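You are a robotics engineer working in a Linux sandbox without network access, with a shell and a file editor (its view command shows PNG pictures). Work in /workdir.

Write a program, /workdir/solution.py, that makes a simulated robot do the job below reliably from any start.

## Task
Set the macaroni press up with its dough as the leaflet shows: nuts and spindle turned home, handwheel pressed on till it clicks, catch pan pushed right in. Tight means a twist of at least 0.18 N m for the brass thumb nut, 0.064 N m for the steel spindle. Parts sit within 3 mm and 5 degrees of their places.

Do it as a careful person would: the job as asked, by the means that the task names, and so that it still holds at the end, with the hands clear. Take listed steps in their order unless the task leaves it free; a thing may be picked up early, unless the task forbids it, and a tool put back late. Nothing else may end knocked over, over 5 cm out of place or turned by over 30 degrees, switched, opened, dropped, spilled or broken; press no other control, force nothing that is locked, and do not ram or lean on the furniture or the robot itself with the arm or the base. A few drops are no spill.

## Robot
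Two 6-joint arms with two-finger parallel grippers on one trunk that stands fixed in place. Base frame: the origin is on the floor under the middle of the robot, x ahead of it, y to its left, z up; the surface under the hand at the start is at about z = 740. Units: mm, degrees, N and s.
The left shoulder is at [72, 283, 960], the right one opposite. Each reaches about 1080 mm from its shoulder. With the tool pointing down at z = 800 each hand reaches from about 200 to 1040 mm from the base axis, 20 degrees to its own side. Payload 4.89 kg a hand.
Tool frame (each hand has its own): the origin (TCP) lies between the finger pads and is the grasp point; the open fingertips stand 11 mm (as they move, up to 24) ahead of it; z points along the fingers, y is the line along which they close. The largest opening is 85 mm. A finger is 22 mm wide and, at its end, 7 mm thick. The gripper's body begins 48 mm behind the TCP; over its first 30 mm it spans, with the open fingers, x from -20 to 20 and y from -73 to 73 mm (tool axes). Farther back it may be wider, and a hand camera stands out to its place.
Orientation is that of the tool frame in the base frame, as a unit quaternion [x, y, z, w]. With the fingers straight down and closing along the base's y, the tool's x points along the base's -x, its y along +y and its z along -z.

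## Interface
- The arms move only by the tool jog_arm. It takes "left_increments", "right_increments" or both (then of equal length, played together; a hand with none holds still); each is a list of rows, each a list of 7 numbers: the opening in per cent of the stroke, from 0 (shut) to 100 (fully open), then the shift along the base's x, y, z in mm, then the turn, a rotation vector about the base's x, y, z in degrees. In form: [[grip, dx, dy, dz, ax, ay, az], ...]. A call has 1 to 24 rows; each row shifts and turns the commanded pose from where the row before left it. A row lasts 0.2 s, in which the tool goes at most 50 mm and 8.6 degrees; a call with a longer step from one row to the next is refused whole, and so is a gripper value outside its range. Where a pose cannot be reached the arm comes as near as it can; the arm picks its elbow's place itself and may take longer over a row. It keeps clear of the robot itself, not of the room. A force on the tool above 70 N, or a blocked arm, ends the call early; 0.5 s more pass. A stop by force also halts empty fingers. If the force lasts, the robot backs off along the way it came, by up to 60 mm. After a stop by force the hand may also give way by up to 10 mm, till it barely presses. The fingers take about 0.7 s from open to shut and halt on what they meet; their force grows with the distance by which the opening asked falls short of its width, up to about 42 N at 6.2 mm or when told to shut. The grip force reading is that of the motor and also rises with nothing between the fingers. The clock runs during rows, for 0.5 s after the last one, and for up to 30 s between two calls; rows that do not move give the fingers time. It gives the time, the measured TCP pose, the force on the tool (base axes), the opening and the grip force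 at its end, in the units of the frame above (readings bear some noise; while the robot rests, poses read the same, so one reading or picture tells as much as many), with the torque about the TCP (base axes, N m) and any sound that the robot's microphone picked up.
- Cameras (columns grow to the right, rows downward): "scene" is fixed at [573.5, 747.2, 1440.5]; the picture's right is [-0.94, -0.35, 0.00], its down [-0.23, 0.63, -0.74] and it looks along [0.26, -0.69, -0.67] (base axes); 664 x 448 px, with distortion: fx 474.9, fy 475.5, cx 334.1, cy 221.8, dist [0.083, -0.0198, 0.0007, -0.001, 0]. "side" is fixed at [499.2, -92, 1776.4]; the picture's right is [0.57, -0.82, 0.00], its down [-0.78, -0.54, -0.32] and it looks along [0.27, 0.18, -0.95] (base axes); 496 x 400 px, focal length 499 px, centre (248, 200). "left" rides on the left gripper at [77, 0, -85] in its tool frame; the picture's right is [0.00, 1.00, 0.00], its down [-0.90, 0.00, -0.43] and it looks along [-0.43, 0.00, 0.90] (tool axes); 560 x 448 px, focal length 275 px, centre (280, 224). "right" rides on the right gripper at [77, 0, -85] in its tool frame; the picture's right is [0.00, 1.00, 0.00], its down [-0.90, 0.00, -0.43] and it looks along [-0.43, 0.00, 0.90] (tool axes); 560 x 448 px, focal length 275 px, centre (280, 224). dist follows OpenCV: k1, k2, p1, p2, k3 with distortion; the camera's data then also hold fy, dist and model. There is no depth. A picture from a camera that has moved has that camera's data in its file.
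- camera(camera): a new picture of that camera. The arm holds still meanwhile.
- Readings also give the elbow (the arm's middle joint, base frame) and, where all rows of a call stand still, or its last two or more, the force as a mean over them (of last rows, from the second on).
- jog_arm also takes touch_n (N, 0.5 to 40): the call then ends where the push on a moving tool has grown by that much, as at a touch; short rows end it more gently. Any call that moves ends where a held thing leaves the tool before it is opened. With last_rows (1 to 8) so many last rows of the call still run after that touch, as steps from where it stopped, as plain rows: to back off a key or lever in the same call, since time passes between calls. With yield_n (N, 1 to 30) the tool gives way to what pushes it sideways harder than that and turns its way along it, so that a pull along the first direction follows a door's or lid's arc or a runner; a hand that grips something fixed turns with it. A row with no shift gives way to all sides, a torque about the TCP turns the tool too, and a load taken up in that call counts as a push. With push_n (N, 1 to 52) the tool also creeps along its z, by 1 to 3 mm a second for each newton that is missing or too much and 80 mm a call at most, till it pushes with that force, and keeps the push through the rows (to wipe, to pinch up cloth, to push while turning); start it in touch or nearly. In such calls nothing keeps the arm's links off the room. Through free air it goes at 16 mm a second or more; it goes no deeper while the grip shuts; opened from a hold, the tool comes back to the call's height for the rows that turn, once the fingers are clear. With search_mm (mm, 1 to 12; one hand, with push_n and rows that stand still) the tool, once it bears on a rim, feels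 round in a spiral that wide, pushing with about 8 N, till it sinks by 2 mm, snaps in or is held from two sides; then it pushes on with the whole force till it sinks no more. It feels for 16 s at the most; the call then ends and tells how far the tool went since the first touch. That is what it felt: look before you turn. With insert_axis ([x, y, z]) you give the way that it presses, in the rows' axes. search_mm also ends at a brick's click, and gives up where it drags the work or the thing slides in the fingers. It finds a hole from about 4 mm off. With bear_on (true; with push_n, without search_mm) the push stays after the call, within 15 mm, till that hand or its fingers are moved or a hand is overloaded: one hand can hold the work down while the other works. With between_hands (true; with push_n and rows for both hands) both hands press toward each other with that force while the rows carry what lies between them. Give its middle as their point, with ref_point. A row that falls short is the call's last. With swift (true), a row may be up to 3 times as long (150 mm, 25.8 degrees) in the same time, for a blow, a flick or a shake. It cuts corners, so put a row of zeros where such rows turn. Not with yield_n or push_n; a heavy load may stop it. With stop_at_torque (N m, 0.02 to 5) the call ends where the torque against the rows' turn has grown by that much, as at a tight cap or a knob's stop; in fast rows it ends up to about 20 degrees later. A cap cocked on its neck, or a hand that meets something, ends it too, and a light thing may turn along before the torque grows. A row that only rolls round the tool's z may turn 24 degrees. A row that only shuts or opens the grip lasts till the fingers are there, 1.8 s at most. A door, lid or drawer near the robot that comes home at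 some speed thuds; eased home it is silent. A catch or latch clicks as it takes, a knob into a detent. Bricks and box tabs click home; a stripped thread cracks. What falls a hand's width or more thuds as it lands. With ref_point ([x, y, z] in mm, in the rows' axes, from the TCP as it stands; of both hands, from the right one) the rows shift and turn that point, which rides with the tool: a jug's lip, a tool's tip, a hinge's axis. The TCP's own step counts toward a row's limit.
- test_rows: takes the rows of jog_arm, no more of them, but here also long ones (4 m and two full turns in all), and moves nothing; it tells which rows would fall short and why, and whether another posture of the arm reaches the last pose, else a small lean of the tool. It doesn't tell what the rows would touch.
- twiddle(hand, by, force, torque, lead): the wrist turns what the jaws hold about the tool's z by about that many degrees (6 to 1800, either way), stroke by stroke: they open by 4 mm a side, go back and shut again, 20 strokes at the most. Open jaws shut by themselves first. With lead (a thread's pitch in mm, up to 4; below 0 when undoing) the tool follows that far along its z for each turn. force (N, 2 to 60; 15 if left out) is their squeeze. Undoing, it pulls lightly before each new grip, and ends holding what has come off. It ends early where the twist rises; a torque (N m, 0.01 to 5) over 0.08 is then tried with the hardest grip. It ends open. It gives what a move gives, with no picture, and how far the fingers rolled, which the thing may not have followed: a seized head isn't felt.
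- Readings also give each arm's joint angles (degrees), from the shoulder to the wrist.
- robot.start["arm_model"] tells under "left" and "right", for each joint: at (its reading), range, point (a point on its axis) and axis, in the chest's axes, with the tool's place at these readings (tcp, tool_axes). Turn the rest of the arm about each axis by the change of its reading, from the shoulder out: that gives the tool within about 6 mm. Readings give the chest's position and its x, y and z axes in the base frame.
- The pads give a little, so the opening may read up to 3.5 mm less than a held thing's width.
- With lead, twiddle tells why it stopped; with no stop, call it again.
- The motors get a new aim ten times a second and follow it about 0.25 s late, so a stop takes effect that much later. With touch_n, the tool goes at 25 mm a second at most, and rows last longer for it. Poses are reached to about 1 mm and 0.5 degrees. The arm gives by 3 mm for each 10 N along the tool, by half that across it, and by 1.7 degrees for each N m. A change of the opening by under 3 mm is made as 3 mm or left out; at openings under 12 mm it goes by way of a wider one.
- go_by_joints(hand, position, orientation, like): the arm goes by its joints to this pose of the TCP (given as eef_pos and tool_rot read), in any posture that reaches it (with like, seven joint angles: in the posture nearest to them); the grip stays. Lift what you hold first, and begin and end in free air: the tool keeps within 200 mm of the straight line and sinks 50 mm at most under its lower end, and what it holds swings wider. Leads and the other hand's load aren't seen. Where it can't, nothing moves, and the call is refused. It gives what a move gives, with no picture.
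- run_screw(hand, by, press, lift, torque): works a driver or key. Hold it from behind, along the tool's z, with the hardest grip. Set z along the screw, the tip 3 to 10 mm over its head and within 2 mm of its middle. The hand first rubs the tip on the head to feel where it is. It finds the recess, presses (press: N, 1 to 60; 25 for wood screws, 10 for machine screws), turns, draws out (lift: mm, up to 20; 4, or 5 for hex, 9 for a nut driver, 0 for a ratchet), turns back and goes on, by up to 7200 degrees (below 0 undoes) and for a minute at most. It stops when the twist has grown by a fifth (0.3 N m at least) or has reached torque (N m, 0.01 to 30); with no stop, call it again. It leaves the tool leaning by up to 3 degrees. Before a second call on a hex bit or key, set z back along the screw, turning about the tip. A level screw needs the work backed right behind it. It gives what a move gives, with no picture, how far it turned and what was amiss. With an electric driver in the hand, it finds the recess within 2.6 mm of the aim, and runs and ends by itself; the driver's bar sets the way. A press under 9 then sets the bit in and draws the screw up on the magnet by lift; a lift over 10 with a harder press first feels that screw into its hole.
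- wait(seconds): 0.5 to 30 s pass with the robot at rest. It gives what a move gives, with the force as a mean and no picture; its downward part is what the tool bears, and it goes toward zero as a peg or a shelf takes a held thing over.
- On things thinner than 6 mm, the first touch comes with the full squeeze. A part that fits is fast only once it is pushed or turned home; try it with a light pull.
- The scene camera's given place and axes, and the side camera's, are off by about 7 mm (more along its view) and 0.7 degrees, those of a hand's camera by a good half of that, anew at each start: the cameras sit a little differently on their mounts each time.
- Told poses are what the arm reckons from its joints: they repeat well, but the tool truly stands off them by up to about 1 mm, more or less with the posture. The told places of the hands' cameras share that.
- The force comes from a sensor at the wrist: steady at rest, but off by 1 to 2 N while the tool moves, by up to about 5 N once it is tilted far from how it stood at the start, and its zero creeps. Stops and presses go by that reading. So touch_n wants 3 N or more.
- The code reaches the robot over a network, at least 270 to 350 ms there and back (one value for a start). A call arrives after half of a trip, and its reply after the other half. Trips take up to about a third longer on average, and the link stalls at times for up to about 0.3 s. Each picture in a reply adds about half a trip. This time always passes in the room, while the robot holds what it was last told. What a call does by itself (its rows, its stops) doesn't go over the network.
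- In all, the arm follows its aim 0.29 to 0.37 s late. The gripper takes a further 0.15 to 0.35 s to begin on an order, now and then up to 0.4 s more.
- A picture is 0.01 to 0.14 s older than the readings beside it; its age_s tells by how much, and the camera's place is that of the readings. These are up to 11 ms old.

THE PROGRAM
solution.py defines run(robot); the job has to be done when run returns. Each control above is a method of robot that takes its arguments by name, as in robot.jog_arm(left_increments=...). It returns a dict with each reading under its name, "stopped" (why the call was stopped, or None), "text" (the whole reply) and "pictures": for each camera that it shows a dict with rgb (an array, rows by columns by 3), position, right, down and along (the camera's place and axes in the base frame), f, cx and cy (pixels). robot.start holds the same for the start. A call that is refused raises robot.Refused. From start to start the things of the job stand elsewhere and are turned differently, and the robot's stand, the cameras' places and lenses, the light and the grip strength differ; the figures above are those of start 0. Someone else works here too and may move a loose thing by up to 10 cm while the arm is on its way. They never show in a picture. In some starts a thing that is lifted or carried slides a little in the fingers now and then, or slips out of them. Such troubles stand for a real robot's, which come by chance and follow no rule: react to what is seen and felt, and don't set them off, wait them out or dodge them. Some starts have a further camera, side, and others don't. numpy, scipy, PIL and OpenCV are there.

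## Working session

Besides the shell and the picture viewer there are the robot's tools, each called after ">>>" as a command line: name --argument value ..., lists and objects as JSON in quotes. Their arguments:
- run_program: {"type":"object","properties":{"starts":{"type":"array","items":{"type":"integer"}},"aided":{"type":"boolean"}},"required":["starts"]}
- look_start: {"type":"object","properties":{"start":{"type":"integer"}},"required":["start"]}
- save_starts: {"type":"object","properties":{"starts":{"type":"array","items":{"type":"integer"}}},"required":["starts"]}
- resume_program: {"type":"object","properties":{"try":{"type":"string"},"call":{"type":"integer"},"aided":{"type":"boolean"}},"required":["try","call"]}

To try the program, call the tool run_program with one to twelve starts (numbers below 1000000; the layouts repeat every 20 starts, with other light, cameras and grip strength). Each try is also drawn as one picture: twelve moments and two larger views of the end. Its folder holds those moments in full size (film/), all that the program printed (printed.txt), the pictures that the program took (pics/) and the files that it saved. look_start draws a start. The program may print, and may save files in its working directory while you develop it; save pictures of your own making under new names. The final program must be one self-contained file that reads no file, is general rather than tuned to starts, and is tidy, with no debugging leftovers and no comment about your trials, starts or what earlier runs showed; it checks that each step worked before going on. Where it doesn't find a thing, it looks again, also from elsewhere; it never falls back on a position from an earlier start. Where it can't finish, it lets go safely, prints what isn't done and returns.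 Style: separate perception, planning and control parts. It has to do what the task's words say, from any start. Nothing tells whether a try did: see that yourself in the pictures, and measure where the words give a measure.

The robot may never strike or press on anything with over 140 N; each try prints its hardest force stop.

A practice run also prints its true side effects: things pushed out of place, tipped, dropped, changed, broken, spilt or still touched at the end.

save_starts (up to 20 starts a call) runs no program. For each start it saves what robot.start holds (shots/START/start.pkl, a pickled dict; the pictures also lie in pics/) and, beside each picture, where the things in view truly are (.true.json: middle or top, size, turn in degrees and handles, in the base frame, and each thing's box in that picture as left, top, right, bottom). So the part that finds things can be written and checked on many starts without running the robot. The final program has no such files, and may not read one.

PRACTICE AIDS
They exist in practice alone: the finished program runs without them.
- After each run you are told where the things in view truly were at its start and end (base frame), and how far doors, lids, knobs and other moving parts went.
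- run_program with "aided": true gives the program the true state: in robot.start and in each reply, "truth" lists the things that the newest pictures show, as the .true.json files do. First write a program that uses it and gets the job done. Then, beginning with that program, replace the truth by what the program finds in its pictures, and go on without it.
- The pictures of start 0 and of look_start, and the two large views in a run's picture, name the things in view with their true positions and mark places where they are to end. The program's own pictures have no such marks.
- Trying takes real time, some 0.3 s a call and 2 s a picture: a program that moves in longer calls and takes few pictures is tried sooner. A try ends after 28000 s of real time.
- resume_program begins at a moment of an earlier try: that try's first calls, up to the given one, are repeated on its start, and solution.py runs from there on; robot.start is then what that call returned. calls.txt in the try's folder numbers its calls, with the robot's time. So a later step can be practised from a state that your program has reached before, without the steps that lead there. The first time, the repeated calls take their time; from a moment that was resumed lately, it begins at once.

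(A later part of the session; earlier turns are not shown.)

```bash
cd /workdir && cat src/a_geometry.py
```

```text
"""Sets up the macaroni press as its leaflet shows.

The file has four parts: geometry (shapes of the things and of the hand), perception (model edges
fitted to the hand cameras' pictures), planning (choice of grasps that touch nothing else) and
control (arm moves and the steps of the job). Units: mm, degrees, N; poses are in the base frame.
"""
from copy import copy
from dataclasses import dataclass, field
from functools import cached_property
from itertools import product

import cv2
import numpy as np
from scipy.spatial.transform import Rotation

# ======================================================================================
# Geometry
# ======================================================================================

TABLE, BOARD = 740.0, 749.0
LEVELS = np.array([TABLE, BOARD, 753.4, 806.2, 922.0])  # where a part may lie: also on the apron, deck or bridge
UP = np.array([0.0, 0.0, 1.0])


def unit(v):
    v = np.asarray(v, float)
    return v / np.maximum(np.linalg.norm(v, axis=-1, keepdims=True), 1e-9)


def turn(vector):
    """Rotation matrix of a rotation vector in degrees."""
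    return cv2.Rodrigues(np.radians(np.asarray(vector, float)))[0]


def turn_between(start, end):
    """Rotation vector, in degrees, that takes one orientation into another."""
    return Rotation.from_matrix(end @ start.T).as_rotvec(degrees=True)


def wrap(angle, period=360.0):
    return (angle + period / 2) % period - period / 2


def pointing_down(yaw=0.0, lean=0.0):
    """Tool orientation. At yaw 0 the camera is on the robot's side; lean > 0 swings the body over it."""
    return turn(UP * yaw) @ turn([0, -lean, 0]) @ np.diag([-1.0, 1.0, -1.0])


@dataclass
class Pose:
    p: np.ndarray
    R: np.ndarray = field(default_factory=lambda: np.eye(3))

    def __post_init__(self):
        self.p = np.array(self.p, float)

    def __call__(self, points):
        return np.asarray(points, float) @ self.R.T + self.p

    def __matmul__(self, other):
        return Pose(self(other.p), self.R @ other.R)

    def inverse(self):
        return Pose(-self.R.T @ self.p, self.R.T)

    def shifted(self, by):
        return Pose(self.p + by, self.R)

    @property
    def axis(self):
        return self.R[:, 2]

    @property
    def yaw(self):
        return np.degrees(np.arctan2(self.R[1, 0], self.R[0, 0]))

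    @property
    def tilt(self):
        return np.degrees(np.arccos(np.clip(self.R[2, 2], -1, 1)))


class Shape:
    """A body of boxes and round pieces along its z axis, with the edges that show in pictures."""

    def __init__(self, spacing=3.0):
        self.spacing = spacing
        self.boxes, self.rounds, self.outlines = [], [], []
        self.points, self.tangents = np.zeros((0, 3)), np.zeros((0, 3))

    def _add(self, points, tangents):
        self.points = np.vstack([self.points, points])
        self.tangents = np.vstack([self.tangents, np.broadcast_to(tangents, points.shape)])
        return self

    def _stations(self, length):
        count = max(2, int(length / self.spacing))
        return ((np.arange(count) + 0.5) / count)[:, None]

    def line(self, start, end):
        start, end = np.array(start, float), np.array(end, float)
        return self._add(start + self._stations(np.linalg.norm(end - start)) * (end - start), unit(end - start))

    def polygon(self, corners, z):
        for start, end in zip(corners, np.roll(corners, -1, axis=0)):
            self.line([*start, z], [*end, z])
        return self

    def rectangle(self, x, y, z):
        return self.polygon([(x[0], y[0]), (x[1], y[0]), (x[1], y[1]), (x[0], y[1])], z)

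    def circle(self, radius, z, at=(0, 0)):
        angle = 2 * np.pi * self._stations(max(2 * np.pi * radius, 12 * self.spacing))[:, 0]
        cos, sin, zero = np.cos(angle), np.sin(angle), 0 * angle
        return self._add(np.c_[at[0] + radius * cos, at[1] + radius * sin, zero + z], np.c_[-sin, cos, zero])

    def box(self, x, y, z):
        self.boxes.append(np.array([x, y, z], float).T)
        return self

    def round(self, radius, z, at=(0, 0), top_radius=None, rims=(1,), outline=True):
        radii = (radius, radius if top_radius is None else top_radius)
        self.rounds.append((np.array(at, float), radii, z))
        if outline:
            self.outlines.append(self.rounds[-1])
        for end in rims:
            self.circle(radii[end], z[end], at)
        return self

    def core(self, radius, z):
        """A round piece that shows no edges: what stands out beyond rounded rims."""
        return self.round(radius, z, rims=(), outline=False)

    def lowest(self, R):
        """Height of the body's lowest point over its origin, in an orientation."""
        down = R[2]
        boxes = [np.minimum(low * down, high * down).sum() for low, high in self.boxes]
        rounds = [np.r_[at, h] @ down - r * np.hypot(*down[:2]) for at, radii, z in self.rounds for r, h in zip(radii, z)]
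        return min(boxes + rounds)

    def distances(self, points):
        """Distances of points from each piece of the body, a row for a piece; below zero inside it."""
        beyond = [np.abs(points - (low + high) / 2) - (high - low) / 2 for low, high in self.boxes]
        beyond += [np.c_[np.linalg.norm(points[:, :2] - at, axis=1) - max(radii),
                         np.abs(points[:, 2] - np.mean(z)) - (z[1] - z[0]) / 2] for at, radii, z in self.rounds]
        return np.array([np.linalg.norm(np.maximum(by, 0), axis=1) + np.minimum(by.max(1), 0) for by in beyond])

    def hides(self, points, eye, margin=-0.3):
        """Which points the body hides from the eye (all in the body's frame)."""
        ray = eye - points
        ray = np.where(np.abs(ray) < 1e-9, 1e-9, ray)
        hidden = np.zeros(len(points), bool)
        for low, high in self.boxes:
            a, b = (low - margin - points) / ray, (high + margin - points) / ray
            hidden |= np.maximum(np.minimum(a, b).max(1), 0) < np.minimum(np.maximum(a, b).min(1), 1)
        for at, radii, z in self.rounds:
            a, b = (z[0] - margin - points[:, 2]) / ray[:, 2], (z[1] + margin - points[:, 2]) / ray[:, 2]
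            enter, leave = np.maximum(np.minimum(a, b), 0), np.minimum(np.maximum(a, b), 1)
            offset, flat = points[:, :2] - at, ray[:, :2]
            nearest = np.clip(-(offset * flat).sum(1) / (flat * flat).sum(1), enter, leave)
            radius = np.interp(points[:, 2] + nearest * ray[:, 2], z, radii)
            hidden |= (enter < leave) & (np.linalg.norm(offset + nearest[:, None] * flat, axis=1) < radius + margin)
        return hidden

    def edges(self, eye):
        """Points and directions of the edges that show from the eye (in the body's frame)."""
        points, tangents = [self.points], [self.tangents]
        for at, radii, z in self.outlines:
            way = eye[:2] - at
            reach = radii[0] + (radii[1] - radii[0]) * (eye[2] - z[0]) / (z[1] - z[0])
            if np.linalg.norm(way) < abs(reach) + 1:
                continue
            for spread in np.arccos(reach / np.linalg.norm(way)) * np.array([-1, 1]):
                angle = np.arctan2(way[1], way[0]) + spread
                low, high = (np.r_[at + r * np.array([np.cos(angle), np.sin(angle)]), h] for r, h in zip(radii, z))
                points.append(low + self._stations(z[1] - z[0]) * (high - low))
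                tangents.append(np.broadcast_to(unit(high - low), points[-1].shape))
        points, tangents = np.vstack(points), np.vstack(tangents)
        seen = ~self.hides(points, eye)
        return points[seen], tangents[seen]


def finger_reach(width):
    """How far the fingertips stand ahead of the TCP at an opening."""
    return np.sqrt(57.09 ** 2 - (width / 2 - 5) ** 2) - 32.54


def finger_hulls(width):
    """Corner sets, in the tool frame, of convex pieces that cover the fingers and their linkage."""
    tip, y = finger_reach(width), width / 2
    pieces = [(11.5, [(y, tip), (y + 8, tip), (y + 15, tip - 38), (y, tip - 38)]),
              (14.5, [(y - 2, tip - 37), (y + 15, tip - 37), (y + 21, tip - 56), (y - 2, tip - 50)]),
              (20.0, [(y - 2, tip - 38), (y + 12, tip - 44), (19, -90), (6, -80)]),
              (14.0, [(y + 8, tip - 44), (y + 21, tip - 52), (0.13 * width + 62, -72), (0.13 * width + 62, -95),
                      (30, -100)])]
    return [np.array([(x * half, side * across, z) for x in (-1, 1) for across, z in corners])
            for half, corners in pieces for side in (-1, 1)]


def hand_spheres(width):
    """Rows of x, y, z and radius, in the tool frame, of balls that cover the hand."""
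    tip, y, knuckle = finger_reach(width), width / 2, 0.13 * width + 48
    finger = [(x, y + 4, tip - back, 4.2) for x in (-7, 0, 7) for back in (4, 12)]
    for x in (-1, 1):
        finger += [(5 * x, y + 6, tip - 22, 6), (4 * x, y + 7.5, tip - 33, 8), (2 * x, y + 9, tip - 47, 13),
                   (6 * x, (y + 7 + knuckle) / 2, -58, 14), (6 * x, knuckle, -72, 14), (6 * x, knuckle, -88, 14)]
    finger += [(0, 20, -68, 20), (0, 18, -100, 36)]
    body = [(0, 0, -115, 40), (0, 0, -140, 42), (0, 0, -170, 48), (80, 0, -100, 22), (55, 0, -112, 18), (-43, 0, -102, 20)]
    return np.vstack([finger, np.multiply(finger, [1, -1, 1, 1]), body])


def pad_edges():
    """Edges of the fully open finger pads, in the tool frame."""
    shape = Shape(2.5)
    for y in (-1, 1):
        shape.line((11, y * 44.3, -25), (11, y * 44.3, 5)).line((11, y * 49.5, -25), (11, y * 49.5, -3))
        shape.line((11, y * 44.8, -27), (11, y * 49, -27)).line((-6, y * 42.8, 10.4), (6, y * 42.8, 10.4))
        shape.line((-10.85, y * 42.8, -25), (-10.85, y * 42.8, 5))
    return shape


POST = 64.0


def stand_shape():
    """Origin on the table under the press's axis, x along the posts, the apron toward -y."""
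    shape = Shape(4)
    for x, y, z in (((-94.4, 94.4), (-99.4, 59.5), (0, 13.4)), ((-82, 82), (-40.1, 40.1), (56, 66.2))):
        shape.box(x, y, z).rectangle(x, y, z[1])
    shape.circle(39.8, 70).circle(27.4, 70).circle(20.4, 66.3)
    for side in (-1, 1):
        shape.box(sorted((side * 50, side * 76)), (-36, 36), (14, 56))
        shape.round(7.8, (66, 168), at=(side * POST, 0)).round(3.95, (168, 194.6), at=(side * POST, 0))
    return shape


def bridge_shape():
    x, y = (-79.9, 79.9), (-14.8, 14.8)
    shape = Shape(3).box(x, y, (0, 14)).rectangle(x, y, 14.2).rectangle(x, y, 0.5).circle(6.2, 14)
    return shape.circle(4.2, 14, (POST, 0)).circle(4.2, 14, (-POST, 0))


def spindle_shape():
    corners = [turn(UP * angle)[:2, 1] * 12 for angle in range(0, 360, 60)]
    shape = Shape(1.5).core(10.5, (61.3, 75.8)).polygon(corners, 75.8).polygon(corners, 61.3)
    for corner in corners:
        shape.line([*corner, 61.3], [*corner, 75.8])
    return shape.round(5, (75.8, 86.7)).round(5, (0, 61.3), rims=())


def pan_shape():
    """Origin under the middle of the tray, the handle toward -y."""
    shape = Shape(2.5).box((-33, 33), (-33, 33), (0, 2.5)).box((-7.8, 7.8), (-69.8, -34.7), (7.8, 17.8))
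    for wall in ((-34.6, -32.5), (32.5, 34.6)):
        shape.box(wall, (-34.6, 34.6), (0, 18.6)).box((-34.6, 34.6), wall, (0, 18.6))
    for side in turned(360, 90):
        for y, z in ((34.7, 18.6), (32.4, 18.7), (28.8, 2.6)):
            shape.line(side @ [5 - y, y, z], side @ [y - 5, y, z])
    for z in (7.8, 17.8):
        shape.line([-7.8, -37, z], [-7.8, -68, z]).line([7.8, -37, z], [7.8, -68, z])
        shape.line([-6, -69.8, z], [6, -69.8, z])
    return shape


def leaflet_shape():
    """The leaning sheet, with the origin on its lower edge below the red panel and z off its face."""
    return Shape(5).box((-364, 56), (0, 328), (-60, 0)).rectangle((-40.5, 40.5), (15, 81), 0).line(
        (-150, 0, 0), (56, 0, 0))


def ring(radius, z, count=8):
    return np.array([turn(UP * 360 * i / count) @ [radius, 0, z] for i in range(count)])


def lattice(xs, ys, zs):
    return np.stack(np.meshgrid(xs, ys, zs, indexing="ij"), -1).reshape(-1, 3).astype(float)


def turned(period, step, base=np.eye(3)):
    return [turn(UP * yaw) @ base for yaw in np.arange(0, period, step)]


def tipped(*angles):
    """Orientations of a round part that leans by these angles, to any side."""
    return [R for angle in angles for R in turned(360, 45 if angle < 30 else 20, turn([0, angle, 0]))]


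@dataclass(frozen=True)
class Grip:
    """A place where a part can be taken."""
    middle: tuple  # of the faces that the pads bear on
    width: float
    depth: float  # by which the fingertips pass the middle
    spins: range = range(0, 360, 15)  # the yaws of the tool that fit it

    @property
    def level(self):
        """Height of an upright tool's TCP over the part's origin."""
        return self.middle[2] - self.depth + finger_reach(self.width)


@dataclass(eq=False)
class Part:
    name: str
    shape: Shape
    patches: list  # (colour, points that show it), the most telling first
    rests: list  # the orientations in which it is looked for first
    fallen: list = ()  # and those in which it may lie after a fall
    height: float = 0
    grip: Grip = None  # for putting it in
    other_grips: list = ()  # for standing it upright first
    reversible: bool = False


UPRIGHT = [np.eye(3)]
UPSIDE_DOWN = turn([180, 0, 0])
PADS = pad_edges()
HOLDER = Shape().round(17, (0, 30))
STAND = Part("stand", stand_shape(),
             [("red", lattice([-85, -30, 30, 85], [-90, -60, 52], [13])), ("red", lattice([-45, 45], [-30, 30], [66]))],
             turned(360, 6))
LEAFLET = Part("leaflet", leaflet_shape(),
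               [("red", lattice([-33, -15, 15, 33], [22, 35, 74], [0])), ("plain", lattice([-48, 48], [8, 48, 72], [0]))],
               turned(360, 8, turn([55, 0, 0])))
DIE = Part("die", Shape(2).round(26.2, (0.2, 15.1), rims=(0, 1)).core(24, (0, 16)), [("brass", ring(21, 8))],
           UPRIGHT + tipped(20), tipped(45, 70, 90), 16,
           Grip((0, 0, 8), 53, 2), [Grip((0, 0, 8), 53, 7), Grip((0, 0, -1.5), 53, 11)])
BARREL = Part("barrel", Shape(2).round(29.7, (1, 75.3), rims=(0, 1)).circle(26.8, 75.3), [("shade", ring(17, 75))],
              UPRIGHT + tipped(10), tipped(90), 75, Grip((0, 0, 60), 60, 10), [Grip((0, 0, 37), 60, 10)], reversible=True)
DOUGH = Part("dough", Shape(2).round(23.1, (2, 27.5), top_radius=24, rims=(0,))
             .round(24, (27.5, 52.6), top_radius=23.1).core(17, (0, 55)),
             [("dough", np.r_[ring(16, 9, 5), ring(16, 46, 5)])], UPRIGHT + tipped(15) + turned(180, 15, turn([90, 0, 0])),
             [], 55, Grip((0, 0, 48), 47, 6), [Grip((0, 0, 27.5), 48, 8)], reversible=True)
PLUNGER = Part("plunger", Shape(2).round(25.9, (2, 17), rims=(0, 1)).round(11.7, (17, 28.4)).core(21, (0, 17)),
               [("white", np.r_[ring(20, 14), ring(6, 26, 3)])],
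               UPRIGHT + tipped(20), tipped(45, 90, 120, 142) + [UPSIDE_DOWN], 29,
               Grip((0, 0, 23), 24, 4.5), [Grip((0, 0, 9.5), 52, 7)])
BRIDGE = Part("bridge", bridge_shape(), [("red", lattice([-74, -45, -20, 20, 45, 74], [-7, 7], [11]))],
              turned(180, 5), [], 14, Grip((0, 0, 7), 30, 4, range(0, 360, 180)))
NUT = Part("nut", Shape(1.5).round(13.6, (6, 16), rims=(0, 1)).round(8, (0, 6), rims=(0,)).circle(3.8, 16).circle(3.8, 0),
           [("brass", ring(9.5, 11))], UPRIGHT + tipped(25, 50), tipped(90, 155) + [UPSIDE_DOWN], 16,
           Grip((0, 0, 11), 28, 7), [Grip((0, 0, -1.5), 28, 11)])
SPINDLE = Part("spindle", spindle_shape(), [("steel", np.r_[ring(7, 72, 6), [[0, 0, 84]]])],
               turned(60, 15), turned(360, 8, turn([0, 84, 0]) @ turn(UP * 30)), 87,
               Grip((0, 0, 68), 21, 9, range(30, 360, 60)), [Grip((0, 0, 68), 23, 7, range(0, 360, 60))])
HANDWHEEL = Part("handwheel", Shape(2).round(27.6, (17.5, 23.6), rims=(0, 1)).core(22, (20, 26))
                 .round(12, (0, 17.5), rims=(0,)).circle(5, 0),
                 [("black", np.r_[ring(21, 21), ring(8, 21, 3)])],
                 UPRIGHT + tipped(25, 45), tipped(90, 135, 158) + [UPSIDE_DOWN], 26,
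                 Grip((0, 0, 20.5), 56, 9.5), [Grip((0, 0, 2), 24, 8)])
PAN = Part("pan", pan_shape(),
           [("black", lattice([-3, 3], [-44, -53, -62], [13])), ("steel", lattice([-18, 0, 18], [-18, 0, 18], [8]))],
           turned(360, 8), turned(360, 8, UPSIDE_DOWN), 20,
           Grip((0, -55, 13), 16, 6, range(90, 360, 180)), [Grip((0, -55, 1), 16, 11, range(90, 360, 180))])


@dataclass(frozen=True)
class Thread:
    pitch: float
    torque: float  # N m, to which it is tightened
    snug: float  # N m, from which it is turned in small steps
    step: float  # degrees


@dataclass(eq=False)
class Seat:
    """A part's place in the stand's frame, with two heights over it."""
    part: Part
    pose: Pose
    mouth: float = 0  # where the part would meet a rim if it were out of line
    rest: float = 0  # to where it is lowered
    thread: Thread = None

    @property
    def hover(self):
        """How far over its rest the part is lined up."""
        return self.mouth - self.rest + 10


NUT_THREAD, SPINDLE_THREAD = Thread(1.25, 0.26, 0.12, 3), Thread(4, 0.095, 0.07, 2)
SEATS = [  # in the leaflet's order
    Seat(DIE, Pose([0, 0, 66]), 4),
    Seat(BARREL, Pose([0, 0, 70]), 12),
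    Seat(DOUGH, Pose([0, 0, 82]), 63, 23),
    Seat(PLUNGER, Pose([0, 0, 137]), 8),
    Seat(BRIDGE, Pose([0, 0, 168]), 27),
    Seat(NUT, Pose([POST, 0, 182]), 13, 7, NUT_THREAD),
    Seat(NUT, Pose([-POST, 0, 182]), 13, 7, NUT_THREAD),
    Seat(SPINDLE, Pose([0, 0, 166.5]), 15.5, 13.5, SPINDLE_THREAD),
    Seat(HANDWHEEL, Pose([0, 0, 242]), 11, 2)]
PAN_HOME = Seat(PAN, Pose([0, 0, 14]))
```

```bash
cd /workdir && cat src/b_perception.py
```

```text
# ======================================================================================
# Perception
# ======================================================================================

SEEN = 0.42  # the score from which a sighting is believed
NOMINAL_MOUNT = Pose([77.1, 0.0, -85.15], turn([0, -25.52, 0]) @ turn([0, 0, 90]))

# Ranges of log(green), log(red / green) and log(green / blue), each less that of the table.
COLOURS = dict(
    table=((-0.9, 0.2), (-0.06, 0.09), (-0.1, 0.12)),
    wood=((-0.9, 0.15), (0.09, 0.35), (0.2, 0.6)),
    plain=((-0.9, 0.5), (-0.1, 0.2), (-0.2, 0.25)),
    white=((-0.2, 0.5), (-0.12, 0.05), (-0.2, 0.02)),
    dough=((-0.35, 0.3), (-0.06, 0.115), (0.13, 0.6)),
    brass=((-1.6, 0.4), (-0.15, 0.8), (0.68, 3)),
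    red=((-3, 0), (0.5, 2), (-0.2, 0.55)),
    black=((-3, -0.7), (-0.2, 0.3), (-0.3, 0.2)),
    shade=((-4, -0.55), (-0.1, 0.5), (-0.2, 0.7)),
    steel=((-1.1, -0.12), (-0.1, 0.3), (-0.15, 0.24)))


class Camera:
    """A hand camera: where it sits on the tool, as far as that is known."""

    def __init__(self):
        self.mount = NOMINAL_MOUNT


def told_tool_pose(picture):
    axes = np.column_stack([picture["right"], picture["down"], picture["along"]])
    return Pose(picture["position"], Rotation.from_matrix(axes).as_matrix()) @ NOMINAL_MOUNT.inverse()


class View:
    """A picture with the tool pose that it was taken from."""

    def __init__(self, picture, camera, width):
        self.camera = camera
        self.tool = told_tool_pose(picture)
        self.f, self.centre = picture["f"], np.array([picture["cx"], picture["cy"]]) - 0.5
        self.rgb = picture["rgb"]
        self.image = cv2.GaussianBlur(self.rgb.astype(np.float32), (0, 0), 0.6)
        self.free = self._unhidden_by_hand(width)
        self._colours = {}

    @property
    def eye(self):
        return self.tool @ self.camera.mount

    def _unhidden_by_hand(self, width):
        hand = np.zeros(self.rgb.shape[:2], np.uint8)
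        for corners in finger_hulls(width):
            ahead = self.camera.mount.inverse()(corners)
            pixels = ahead[:, :2] / np.maximum(ahead[:, 2:], 5) * self.f + self.centre
            cv2.fillConvexPoly(hand, cv2.convexHull(pixels.astype(np.int32)), 1)
        hand[-55:] = hand[0] = hand[:, 0] = hand[:, -1] = 1
        return cv2.dilate(hand, np.ones((9, 9), np.uint8)) == 0

    @cached_property
    def _tones(self):
        red, green, blue = np.log(self.image + 8).transpose(2, 0, 1)
        tones = np.stack([green, red - green, green - blue], -1)
        pale = self.free & (green > 4.35) & (red > blue) & (tones[..., 1] < 0.22) & (tones[..., 2] < 0.33)
        return tones - np.median(tones[pale if pale.any() else self.free], axis=0)

    def colour(self, name):
        """How well each pixel has a colour, from 0 to 1."""
        if name not in self._colours:
            low, high = np.array(COLOURS[name]).T
            inside = np.minimum(self._tones - low, high - self._tones) / [0.12, 0.04, 0.04]
            self._colours[name] = np.clip(0.5 + inside, 0, 1).prod(2).astype(np.float32)
        return self._colours[name]

    @cached_property
    def grain(self):
        """Cosine and sine of twice the direction across the nearby edge, fading where there is none."""
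        du, dv = (cv2.Sobel(self.image, cv2.CV_32F, *order, scale=1 / 8) for order in ((1, 0), (0, 1)))
        uu, vv, uv = (cv2.GaussianBlur(product.sum(2), (0, 0), 1.3) for product in (du * du, dv * dv, du * dv))
        return np.stack([uu - vv, 2 * uv], -1) / (uu + vv + 40)[..., None]

    def hint(self, name):
        """Where a thing of this colour may be: the colour close by and an edge not far off."""
        edge = cv2.dilate((np.linalg.norm(self.grain, axis=2) > 0.5) * self.free.view(np.uint8), np.ones((61, 61)))
        return cv2.dilate(self.colour(name) * self.free, np.ones((9, 9))) * edge

    def project(self, points):
        ahead = self.eye.inverse()(points)
        return ahead[..., :2] / np.maximum(ahead[..., 2:], 1) * self.f + self.centre

    def shows(self, pixels):
        size = np.array(self.free.shape[::-1])
        index = np.clip(np.rint(pixels), 0, size - 1).astype(int)
        return self.free[index[..., 1], index[..., 0]]

    def sample(self, pixels, image=None):
        """Interpolated values at a two-dimensional array of pixels."""
        return np.concatenate([cv2.remap(self.image if image is None else image, rows.astype(np.float32), None,
                                         cv2.INTER_LINEAR, borderMode=cv2.BORDER_REPLICATE)
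                               for rows in np.array_split(pixels, 1 + len(pixels) // 30000)])

    def on_plane(self, pixels, z):
        """Where the rays through pixels meet a level plane."""
        eye = self.eye
        pixels = np.asarray(pixels, float)
        rays = np.concatenate([(pixels - self.centre) / self.f, np.ones_like(pixels[..., :1])], -1) @ eye.R.T
        return eye.p + rays * (z - eye.p[2]) / np.minimum(rays[..., 2:], -1e-3)


def expected_edges(view, shape, pose, covers=()):
    """Edge points of a placed shape that a view should show, their pixels and the edges' normals there."""
    eye = view.eye.p
    points, tangents = shape.edges(pose.inverse()(eye))
    points, tangents = pose(points), tangents @ pose.R.T
    pixels = view.project(points)
    seen = view.shows(pixels) | (shape is PADS)
    for cover, at in covers:
        seen &= ~cover.hides(at.inverse()(points), at.inverse()(eye), margin=1.0)
    along = unit(view.project(points + 0.5 * tangents) - pixels)
    return points[seen], pixels[seen], np.c_[-along[:, 1], along[:, 0]][seen]


def nearest_edges(view, pixels, normals, reach):
    """Looks along each normal for the picture's edge; gives its offset in pixels and how clear it is."""
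    if not len(pixels):
        return np.zeros(0), np.zeros(0)
    steps = np.arange(-np.ceil(reach) - 2, np.ceil(reach) + 2.1, 0.5)
    line = pixels[:, None] + steps[None, :, None] * normals[:, None]
    aside = np.c_[normals[:, 1], -normals[:, 0]][:, None]
    profile = sum(view.sample(line + shift * aside) for shift in (-1, 0, 1)) / 3
    slope = np.linalg.norm(profile[:, 2:] - profile[:, :-2], axis=2)
    before, here, after, steps = slope[:, :-2], slope[:, 1:-1], slope[:, 2:], steps[2:-2]
    merit = np.sqrt(here) * np.exp(-(steps / reach) ** 2) * (here >= before) * (here > after)
    rows, best = np.arange(len(pixels)), merit.argmax(1)
    before, here, after = before[rows, best], here[rows, best], after[rows, best]
    offset = steps[best] + 0.25 * (before - after) / np.minimum(before - 2 * here + after, -1e-6)
    clear = np.where(merit[rows, best] > 0, here ** 2 / (here ** 2 + 8.0 ** 2), 0)
    return np.where(clear > 0, offset, 0), clear


def edge_equations(view, shape, pose, reach, covers=()):
    """One row an edge point: how it moves with the pose (6), with the mount (6), its offset and its clarity."""
    points, pixels, normals = expected_edges(view, shape, pose, covers)
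    eye = view.eye
    ahead = eye.inverse()(points)
    pull = np.c_[normals, -(normals * ahead[:, :2]).sum(1) / ahead[:, 2]] * view.f / ahead[:, 2:] @ eye.R.T
    by_pose = np.c_[pull, np.cross(points - pose.p, pull)] * (shape is not PADS)
    by_mount = -np.c_[pull @ view.tool.R, np.cross(points - eye.p, pull) @ view.tool.R]
    return np.column_stack([by_pose, by_mount, *nearest_edges(view, pixels, normals, reach)])


def robust_step(equations, reach, strayed, slack):
    """Least-squares step that ignores stray edges and is drawn back to the first guess."""
    jacobian, offset, clear = equations[:, :len(slack)], equations[:, -2], equations[:, -1]
    stiffness, step = 1 / slack ** 2, np.zeros(len(slack))
    for scale in (0.6 * reach, 0.4 * reach, 0.3 * reach):
        weight = clear / (1 + ((offset - jacobian @ step) / scale) ** 2) / max(1, reach / 2) ** 2
        step = np.linalg.solve(jacobian.T * weight @ jacobian + np.diag(stiffness),
                               jacobian.T @ (weight * offset) - stiffness * strayed)
    return step


def six(shift, degrees):
    return np.r_[np.broadcast_to(shift, 3), np.radians(np.broadcast_to(degrees, 3))]


def gap(start, end):
    return six(end.p - start.p, turn_between(start.R, end.R))


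def stepped(pose, step):
    return Pose(pose.p + step[:3], turn(np.degrees(step[3:])) @ pose.R)


def fit(views, shape, guess, slack, reaches=(6, 4, 3, 2, 2, 1.5, 1.5), covers=()):
    """Moves a shape until its edges lie on those of the pictures; gives the pose and the share of edges found."""
    pose, support = guess, 0.0
    for reach in reaches:
        equations = np.vstack([edge_equations(view, shape, pose, reach, covers) for view in views])
        if len(equations) < 8:
            return guess, 0.0
        support = np.mean(equations[:, -1] * np.exp(-equations[:, -2] ** 2 / 2))
        pose = stepped(pose, robust_step(equations, reach, gap(guess, pose), slack))
    return pose, support


def calibrate(camera, views, guess, covers=()):
    """Fits the camera's mount and the stand's pose to views of the stand taken with open fingers."""
    pose, slack = guess, np.r_[six([10, 10, 0.3], [0.02, 0.02, 5]), six(2, 0.15)]
    for i, reach in enumerate((12, 10, 8, 6, 4, 3, 2, 4, 3, 2, 1.5, 1.5)):
        equations = [edge_equations(view, STAND.shape, pose, reach, covers) for view in views]
        if i > 6:
            equations += [edge_equations(view, PADS, view.tool, reach) for view in views]
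        step = robust_step(np.vstack(equations), reach,
                           np.r_[gap(guess, pose), gap(NOMINAL_MOUNT, camera.mount)], slack)
        pose, camera.mount = stepped(pose, step[:6]), stepped(camera.mount, step[6:])
    return fit(views, STAND.shape, pose, slack[:6], (1.5,), covers)


@dataclass
class Sighting:
    part: Part
    pose: Pose
    score: float

    @property
    def middle(self):
        return self.pose([0, 0, self.part.height / 2])


def seen_mean(views, points, value):
    """Mean of value(view, pixels) over the points of each row and the views that show them."""
    total = count = 0
    for view in views:
        pixels = view.project(points)
        seen = view.shows(pixels)
        total, count = total + (value(view, pixels) * seen).sum(1), count + seen.sum(1)
    return total / np.maximum(count, 0.8 * points.shape[1])


def has_colour(views, points, name):
    return seen_mean(views, points, lambda view, pixels: view.sample(pixels, view.colour(name)))


def colour_match(views, part, origins, R):
    return np.min([has_colour(views, origins[:, None] + points @ R.T, name) for name, points in part.patches], axis=0)


def edge_match(views, part, origins, R, count):
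    """Rough agreement of the part's upper edges with the pictures, for many places at once."""
    points, tangents = part.shape.edges(R[2] * 1e4 + 1)
    chosen = np.linspace(0, len(points) - 1, count).astype(int)
    points, tangents = origins[:, None] + points[chosen] @ R.T, tangents[chosen] @ R.T

    def agreement(view, pixels):
        du, dv = unit(view.project(points + tangents) - pixels).transpose(2, 0, 1)
        grain = view.sample(pixels, view.grain)
        return grain[..., 0] * (dv * dv - du * du) - grain[..., 1] * 2 * du * dv

    return seen_mean(views, points, agreement)


def likely_poses(views, part, cells, rests, count):
    """The best poses of a part that rests with its most telling patch over one of the cells."""
    name, patch = part.patches[0]
    hints = [(view, view.hint(name)) for view in views]
    found, hinted = [], {}
    for R in rests:
        anchor = R @ patch.mean(0)
        lift = 0 if part is LEAFLET else -part.shape.lowest(R)
        height = round(lift + anchor[2])
        if height not in hinted:
            above = cells[:, None] + UP * height
            hinted[height] = cells[np.max([view.sample(view.project(above), hint)[:, 0] for view, hint in hints], 0) > 0.5]
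        origins = hinted[height] + [-anchor[0], -anchor[1], lift]
        if not len(origins):
            continue
        colour = np.sqrt(colour_match(views, part, origins, R))
        best = np.flatnonzero(colour > 0.55)
        for samples, keep in ((11, 400), (40, 40)):
            score = colour[best] * edge_match(views, part, origins[best], R, samples) if len(best) else np.zeros(0)
            best, score = best[np.argsort(-score)[:keep]], np.sort(score)[::-1]
        found += [Sighting(part, Pose(origin, R), value) for origin, value in zip(origins[best], score)]
    kept = []
    for sighting in sorted(found, key=lambda s: -s.score):
        rivals = [other for other in kept if np.linalg.norm(other.middle - sighting.middle) < 20]
        if len(rivals) < 3 and not any(np.allclose(other.pose.R, sighting.pose.R) for other in rivals):
            kept.append(sighting)
            if len(kept) == count:
                break
    return [sighting.pose for sighting in kept]


def refine(views, part, guess, slack, reaches=(5, 4, 3, 2, 2, 1.5, 1.5), covers=()):
    pose, support = fit(views, part.shape, guess, slack, reaches, covers)
    return Sighting(part, pose, support * np.sqrt(colour_match(views, part, pose.p[None], pose.R)[0]))


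def search(views, part, cells, rests=None, count=6):
    """Sightings of a part over the cells, one for each place, the best first."""
    slack = six([6, 6, 0.3], [0.02, 0.02, 5]) if part in (STAND, LEAFLET) else six(4, 8)
    guesses = likely_poses(views, part, cells, part.rests if rests is None else rests, count)
    kept = []
    for sighting in sorted((refine(views, part, guess, slack) for guess in guesses), key=lambda s: -s.score):
        if all(np.linalg.norm(other.middle - sighting.middle) > 20 for other in kept):
            kept.append(sighting)
    return kept


def levelled(R):
    """The nearest orientation with the axis straight up or down."""
    axis = R[:, 2] * np.sign(R[2, 2])
    return turn(unit(np.cross(axis, UP)) * np.degrees(np.arccos(min(axis[2], 1)))) @ R


def examine(views, rough):
    """Settles from close views how a part rests: flat on the table or a board, or else leaning."""
    part, flat = rough.part, levelled(rough.pose.R)
    top = np.r_[rough.pose([0, 0, 0.8 * part.height])[:2], 0]

    def resting(R, ground):
        return Pose(top - R[:, 2] * [1, 1, 0] * 0.8 * part.height + UP * (ground - part.shape.lowest(R)), R)

    level = [refine(views, part, resting(flat, z), six([4, 4, 0.2], [0.01, 0.01, 8])) for z in (BOARD, TABLE)]
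    guesses = [rough.pose] + [resting(turn(axis[:, 0] * 11) @ flat, TABLE) for axis in turned(360, 90, flat)]
    leaning = [refine(views, part, guess, six(4, 8)) for guess in guesses]
    for seen in leaning:
        astray = np.abs(LEVELS - seen.pose.p[2] - part.shape.lowest(seen.pose.R)).min()
        seen.score *= np.exp(-max(0, astray / 10 - 0.2) ** 2)
    level, leaning = (max(sightings, key=lambda seen: seen.score) for sightings in (level, leaning))
    return leaning if leaning.score > level.score + 0.07 else level


def evidence(views, seen):
    """Edges found less edges missed: unlike the score, it favours a pose that explains more of the picture."""
    return (seen.score - 0.35) * sum(len(expected_edges(view, seen.part.shape, seen.pose)[0]) for view in views)


def recognise(views, part, cells):
    """The best sighting of a part in close views, whichever way up it lies; None if there is none."""
    found = [examine(views, rough) for rests in (part.rests, part.fallen)
             for rough in search(views, part, cells, rests)[:1] if rough.score > SEEN]
    return max((seen for seen in found if seen.score > SEEN), default=None,
               key=lambda seen: evidence(views, seen) * (1.1 if seen.pose.tilt < 60 else 1))


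def held_pose(view, part, expected, pivot, squeeze):
    """A held part's pose in the tool frame, squeezed as it is: it may have slid between the pads or swung."""
    view = copy(view)
    view.tool = Pose(np.zeros(3), np.diag([1, squeeze, 1]))
    unmoved = fit([view], part.shape, expected, six([0.4, 0.3, 0.4], 0.3), (2, 1.5, 1.5))
    guesses = [Pose(pivot + UP * slide, turn([0, swing, 0])) @ expected.shifted(-pivot)
               for slide, swing in ((0, 0), (5, 0), (0, -9), (0, 9))]
    moved = max((fit([view], part.shape, guess, six([2, 0.3, 3], [0.3, 4, 0.3]), (7, 5, 3, 2, 1.5, 1.5))
                 for guess in guesses), key=lambda fitted: fitted[1])
    return moved if moved[1] > unmoved[1] + 0.1 else (expected, unmoved[1])


def seat_check(view, part, pose, covers):
    return True
```

```bash
cd /workdir && cat src/c_planning.py
```

```text
# ======================================================================================
# Planning
# ======================================================================================

HIGHEST = 1055.0  # of the TCP, so that the wrist stays under the shelf
OVER_POSTS = 207.0  # in the stand's frame: at this height a part clears the studs
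STANDOFF = 50.0  # from here a hand has its last look at a part
CLEAR = 0.03  # the risk of a pose that is well away from everything
STILL = np.zeros((1, 3))
WAY_UP = UP * np.array([[0], [15], [35], [70], [120]])
PAN_LAID = Pose([0, -52, 14])  # in the stand's frame: the pan's nose is between the rails
PAN_LIFT = 11.0  # it is carried there over the rails and under the deck


class Chain:
    """An arm's joints, as the robot describes them."""

    def __init__(self, start, side):
        model = start["arm_model"][side]
        chest = Pose(start["chest position"], np.transpose(start["chest axes"]))
        self.home, self.limits, points, axes = (np.delete(model[key], 2, 0) for key in ("at", "range", "point", "axis"))
        self.points, self.axes = chest(points), unit(axes @ chest.R.T)
        self.tool = chest @ Pose(model["tcp"], np.transpose(model["tool_axes"]))
        self.sense = np.sign(self.axes[5] @ self.tool.axis)

    def _forward(self, angles):
        moved, points, axes = Pose(np.zeros(3)), [], []
        for angle, point, axis in zip(angles - self.home[:5], self.points, self.axes):
            points.append(moved(point))
            axes.append(moved.R @ axis)
            R = turn(axis * angle)
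            moved = moved @ Pose(point - R @ point, R)
        return moved @ self.tool, np.array(points), np.array(axes)

    def posture(self, pose):
        """The wrist's roll about the tool's z and balls that cover the forearm; None if out of reach."""
        angles = self.home[:5]
        for _ in range(15):
            tool, points, axes = self._forward(angles)
            error = np.r_[pose.p - tool.p, 300 * (pose.axis - tool.axis)]
            if np.abs(error).max() < 1:
                break
            step = np.linalg.lstsq(np.c_[np.cross(axes, tool.p - points), 300 * np.cross(axes, tool.axis)].T, error)[0]
            angles = angles + np.degrees(step) / max(1, np.abs(step).max() / 0.5)
        else:
            return None
        roll = wrap(self.sense * self.home[5] + turn_between(tool.R, pose.R) @ tool.axis)
        if abs(roll) > 168 or np.any(angles < self.limits[:5, 0] + 12) or np.any(angles > self.limits[:5, 1] - 12):
            return None
        joints = [points[2], points[3], points[4], tool([0, 0, -242]), tool([0, 0, -190])]
        centres = np.vstack([np.linspace(a, b, 1 + int(np.linalg.norm(b - a) / 40)) for a, b in zip(joints, joints[1:])])
        return roll, np.c_[centres, np.full(len(centres), 52)]

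    def reaches(self, position):
        return self.posture(Pose(position, pointing_down())) is not None

    def within_reach(self, pose):
        """A pose, drawn toward the shoulder as far as the arm needs."""
        inward = unit((self.points[0] - pose.p) * [1, 1, 0])
        return next(filter(self.posture, (pose.shifted(inward * by) for by in range(0, 400, 8))), pose)


class Scene:
    """What is known of the things on the table."""

    def __init__(self):
        self.stand = self.leaflet = self.holder = None
        self.loose = []  # sightings
        self.seated = []
        self.views = []  # from high up, for what the models leave out

    def press(self):
        pieces = [(seat.part.shape, self.stand @ seat.pose) for seat in self.seated]
        return [(STAND.shape, self.stand)] + pieces if self.stand else []

    def note(self, seen):
        """Enters a sighting in place of those that it contradicts."""
        self.loose = [other for other in self.loose if np.linalg.norm(other.middle - seen.middle) > 22] + [seen]

    def forget(self, seen):
        self.loose = [other for other in self.loose if other is not seen]

    def solids(self, but=None):
        others = [(LEAFLET.shape, self.leaflet), (HOLDER, self.holder)]
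        others += [(seen.part.shape, seen.pose) for seen in self.loose if seen is not but]
        return self.press() + [(shape, pose) for shape, pose in others if pose]

    def cells(self, xs, ys):
        """Places where a loose part may be: on the table, on the boards or on a flat top of the press."""
        cells = lattice(xs, ys, LEVELS)
        solids = self.press() + [(LEAFLET.shape, self.leaflet)] * bool(self.leaflet)

        def room(points):
            return np.min([shape.distances(at.inverse()(points)).min(0) for shape, at in solids], axis=0)

        return cells[(room(cells + UP * 6) > 4) & ((cells[:, 2] <= BOARD) | (room(cells - UP * 2) < 0))]

    def ground(self, points):
        """Height of the table, or of a board if one is there or may be."""
        near, far = ((points * [1, 1, 0] + UP * BOARD)[:, None] + ring(radius, 0, 6) for radius in (5, 22))
        table, wood = ([has_colour(self.views, around, name) for around in (near, far)] for name in ("table", "wood"))
        return np.where(table[0] - 3 * wood[0] + (table[1] - wood[1]) / 2 > 0.15, TABLE, BOARD)

    def doubt(self, points):
        """Share of the points that pictures show, but never against bare table or board."""
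        shown = free = np.zeros(len(points), bool)
        for view in self.views:
            pixels = view.project(points[:, None])
            bare = view.sample(pixels, view.colour("table")) + view.sample(pixels, view.colour("wood")) > 0.4
            shown, free = shown | view.shows(pixels)[:, 0], free | (view.shows(pixels) & bare)[:, 0]
        return np.mean(shown & ~free)

    def risk(self, chain, pose, hand, shifts=STILL, but=None):
        """How near an arm comes to things as its tool is shifted from a pose: 0 far off, 1 or more touching."""
        posture = chain.posture(pose)
        if posture is None:
            return np.inf
        balls = np.vstack([np.c_[pose(hand[:, :3]), hand[:, 3]], posture[1]])
        centres, radii = (balls[:, :3] + shifts[:, None]).reshape(-1, 3), np.tile(balls[:, 3], len(shifts))
        risk = sum(np.exp(-((shape.distances(at.inverse()(centres)) - radii) / (2 + radii / 5)).min(1)).sum()
                   for shape, at in self.solids(but))
        bottoms = centres[:, 2] - radii
        low, bulky = bottoms < BOARD + 20, (bottoms < TABLE + 130) & (radii > 15)
        if low.any():
            risk += np.exp(-((bottoms[low] - self.ground(centres[low])) / (1 + radii[low] / 8)).min())
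        if bulky.any():
            risk += 0.2 * self.doubt(centres[bulky] - UP * radii[bulky, None])
        return risk

    def cost(self, chain, pose, *sweep, roll=0):
        """The risk, and a little more for a wrist that is far from a roll."""
        risk = self.risk(chain, pose, *sweep)
        return risk + 0.05 * ((chain.posture(pose)[0] - roll) / 120) ** 2 if risk < np.inf else risk


@dataclass
class Grasp:
    part: Part
    grip: Grip
    hold: Pose  # the tool in the part's frame
    lean: float  # of the tool from the part's axis
    spare: float  # by how much the fingers are opened beyond the part's width
    tool: Pose  # where the part is taken

    @property
    def opening(self):
        return self.grip.width + self.spare

    @property
    def hand(self):
        return np.vstack([hand_spheres(self.grip.width), hand_spheres(self.opening)])

    @property
    def fits(self):
        """Whether the pads bear on the part and nothing else of the hand meets it."""
        hand = hand_spheres(self.grip.width + 5)
        pads = self.hold(lattice([-6, 0, 6], [self.grip.width / 2 - 1.5], finger_reach(self.grip.width) - np.r_[3, 8, 15]))
        return (self.part.shape.distances(self.hold(hand[:, :3])) - hand[:, 3]).min() > 0 \
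            and self.part.shape.distances(pads).min() < 0.5

    @property
    def load(self):
        """The hand with the part in it."""
        points = self.hold.inverse()(self.part.shape.edges(np.array([1e4, 0, 0]))[0][::4])
        return np.vstack([hand_spheres(self.grip.width), np.c_[points, np.full(len(points), 12)]])


def way_out(pose):
    """Shifts of a hand that rises, or backs off along its fingers and rises from there."""
    back = -pose.axis * np.array([[12], [28], [STANDOFF]])
    return np.vstack([WAY_UP, back, back[-1] + WAY_UP[2:]])


def lean_cost(pose):
    return 0.25 * ((180 - pose.tilt) / 45) ** 3


def cheapest(options, dear):
    """The least cost and its thing among (cost, thing) pairs, where dear(thing) adds to the cost."""
    least, best = np.inf, None
    for cost, thing in sorted(options, key=lambda option: option[0]):
        if cost >= least:
            break
        cost += dear(thing)
        if cost < least:
            least, best = cost, thing
    return least, best


def grasps(seen, grip, leans):
    """The grasps of a sighted part, each with its cost for a leaning tool, a shallow grip and tight fingers."""
    part = seen.part
    for at in [seen.pose] + [seen.pose @ Pose(UP * part.height, UPSIDE_DOWN)] * part.reversible:
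        for spin, lean, short in product(grip.spins, leans, (0, 3, 6)):
            R = pointing_down(spin, lean)
            hold = Pose(grip.middle + R[:, 2] * (grip.depth - short - finger_reach(grip.width)), R)
            cost = lean_cost(at @ hold) + 0.025 * short ** 2
            if cost < 1.5:
                yield cost, Grasp(part, grip, hold, lean, 20, at @ hold)
                yield cost + 0.15, Grasp(part, grip, hold, lean, 10, at @ hold)


def settings(grasp):
    """Ways to set a held part down, with their costs: upright, or leaning so that it tips the right way."""
    hand, part = grasp.hand, grasp.part
    for tip in (0, 30, 50, 65, 75, 85) if abs(grasp.lean) > 60 and part is not SPINDLE else (0,):
        R = turn(grasp.hold.R[:, 1] * np.sign(grasp.lean) * tip)
        tool = Pose(-UP * part.shape.lowest(R), R) @ grasp.hold
        drop = max(0, 2 + (hand[:, 3] - tool(hand[:, :3])[:, 2]).max())
        yield lean_cost(tool) + tip / 80 + 0.5 * (tip > 70) + drop / 6, Pose(UP * (drop - part.shape.lowest(R)), R)


def plan_grasp(scene, chain, seen):
    """A straight grasp or, where that is hard to make, a leaning one to stand the part upright with."""
    part = seen.part
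    options = list(grasps(seen, part.grip, [0]))
    if seen.pose.tilt > 12:
        leans = [lean * side for lean in (15, 30, 45, 60, 75, 90, 105, 120, 128, 135) for side in (-1, 1)]
        options += [(cost + 0.3 + min(cost for cost, _ in settings(grasp)), grasp)
                    for grip in [part.grip, *part.other_grips] for cost, grasp in grasps(seen, grip, leans) if grasp.fits]
    return cheapest(options, lambda grasp: scene.cost(chain, grasp.tool, grasp.hand, way_out(grasp.tool), seen))


def plan_pan_entry(scene, chain, grasp, but=None):
    """Where the held pan comes down before the deck: straight, or with its handle swung aside."""
    handle = np.vstack([grasp.hand, [*grasp.hold.inverse()([0, -64, 13]), 9]])
    options = []
    for yaw in (0, -12, 12, -24, 24):
        R = turn(UP * yaw)
        options.append((abs(yaw) / 200, Pose([0, -47 - 35 * abs(R[1, 0]), PAN_LAID.p[2] + PAN_LIFT] - R[:, 1] * 35, R)))
    return cheapest(options, lambda entry: scene.cost(chain, scene.stand @ entry @ grasp.hold, handle, WAY_UP, but))


def plan_pan_grasp(scene, chain, seen):
    """A grasp of the pan's handle with which it can also be laid between the rails."""
    def dear(grasp):
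        cost = scene.cost(chain, grasp.tool, grasp.hand, way_out(grasp.tool), seen)
        cost += scene.cost(chain, scene.stand @ PAN_LAID @ grasp.hold, grasp.hand, WAY_UP, seen)
        return cost + plan_pan_entry(scene, chain, grasp, seen)[0] if cost < 5 else cost + 5

    return cheapest(grasps(seen, PAN.grip, range(-40, 41, 5)), dear)


def plan_pan_turn(scene, chain, seen):
    """After how many parts the pan is laid ready: after all, unless the press would then bar the arm's way."""
    costs = {}
    for count in (len(SEATS), 7, 1):
        later = copy(scene)
        later.seated = SEATS[:count]
        later.loose = [other for other in scene.loose if other.part not in [seat.part for seat in later.seated]]
        costs[count] = plan_pan_grasp(later, chain, seen)[0]
        if costs[count] < 0.6:
            break
    return min(costs, key=costs.get)


def plan_pan_push(scene, chain, way):
    """The pose in which shut fingers end when they have pushed the pan's handle in by a given way."""
    options, out = [], -scene.stand.R[:, 1]
    for spin, sideways, outward, aside in product(range(0, 360, 90), range(-40, 41, 10), range(0, 41, 10), (0, -9, 9)):
        R = turn([outward, 0, 0]) @ turn([0, sideways, 0]) @ pointing_down(spin)
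        x, y, z = (lattice([-11, 11], [-8, 8], [finger_reach(0)]) @ R.T).T
        tool = scene.stand @ Pose([aside - x.mean(), -70 - y.max(), 19 - z.min()], R)
        options.append((lean_cost(tool) + abs(aside) / 40, tool))
    sweep = np.vstack([out * np.arange(0, way, 20)[:, None], out * way + WAY_UP, out * 15 + WAY_UP])
    return cheapest(options, lambda tool: scene.cost(chain, tool, hand_spheres(0), sweep))


def plan_seating(scene, chain, grasp, seat):
    """Where a held part is lowered to, turned so that the hand keeps clearest; a screw's has room to turn."""
    hand = np.vstack([hand_spheres(grasp.grip.width + spare) for spare in (0, 14)])

    def dear(place):
        tool = scene.stand @ place @ grasp.hold
        near, high = tool.shifted(UP * seat.hover), tool.shifted(UP * max(seat.hover, OVER_POSTS - place.p[2]))
        if not chain.posture(near):
            return np.inf
        way = np.vstack([np.linspace(tool.p, near.p, 3), np.linspace(near.p, chain.within_reach(high).p, 4)])
        return scene.cost(chain, tool, hand, way - tool.p, roll=-110 if seat.thread else 0)

    return cheapest([(0, seat.pose @ Pose(UP * seat.rest, turn(UP * spin))) for spin in grasp.grip.spins], dear)


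def free_spots(scene, chains, near):
    """Bare, flat places to stand a part on that the arms reach, the best first."""
    spots = lattice(np.arange(450, 800, 15), near[1] + np.arange(-450, 451, 15), [TABLE, BOARD])
    around = spots[:, None] + np.r_[ring(42, 0, 12), ring(20, 0, 6)]
    bare = np.where(spots[:, 2] == TABLE, *(has_colour(scene.views, around, name) for name in ("table", "wood")))
    room = np.min([shape.distances(at.inverse()(spots + UP * 8)).min(0) for shape, at in scene.solids()], axis=0)
    cost = 4 * (1 - bare) + np.exp((50 - room) / 20) + np.linalg.norm(spots - near, axis=1) / 500
    kept = []
    for index in np.argsort(cost):
        if all(np.linalg.norm(spots[index] - spot) > 35 for _, spot in kept) \
                and all(chain.reaches(spots[index] + UP * 200) for chain in chains):
            kept.append((cost[index], spots[index]))
            if len(kept) == 6:
                break
    return kept


def plan_put_down(scene, chain, grasp, next_chain):
    """Where, and how turned, a held part is set down so that it can be taken anew."""
    spots = [(0, scene.holder.p)] if grasp.part is SPINDLE else free_spots(scene, [next_chain], grasp.tool.p)
    options = [(spot_cost + cost, Pose(spot, R) @ setting)
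               for spot_cost, spot in spots for cost, setting in settings(grasp) for R in turned(360, 30)]
    return cheapest(options, lambda pose: scene.cost(chain, pose @ grasp.hold, grasp.hand, way_out(pose @ grasp.hold)))


def plan_look(scene, chain, position, R):
    """The lowest clear pose at or over a position."""
    for z in np.r_[np.arange(position[2], HIGHEST, 15), HIGHEST]:
        pose = chain.within_reach(Pose([*position[:2], z], R))
        if scene.risk(chain, pose, hand_spheres(95)) < CLEAR:
            break
    return pose


def between(start, end, roll, share):
    """A pose on the way from one to another along which the tool rolls by the given angle."""
    swing = turn_between(start.R, end.R @ turn(-UP * roll))
    return Pose(start.p + share * (end.p - start.p), turn(share * swing) @ start.R @ turn(UP * share * roll))


def plan_route(scene, chain, start, end, roll, hand):
    """The two corners of a way that rises no higher than it needs to, crosses over and comes down."""
    for z in np.r_[np.arange(max(start.p[2], end.p[2]), HIGHEST, 20), max(HIGHEST, end.p[2])]:
        corners = [chain.within_reach(pose.shifted(UP * (z - pose.p[2]))) for pose in (start, end)]
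        count = 2 + int(max(np.linalg.norm(corners[1].p - corners[0].p) / 25, abs(roll) / 15))
        if all(scene.risk(chain, between(*corners, roll, share), hand) < 3 * CLEAR for share in np.linspace(0, 1, count)):
            break
    return corners
```

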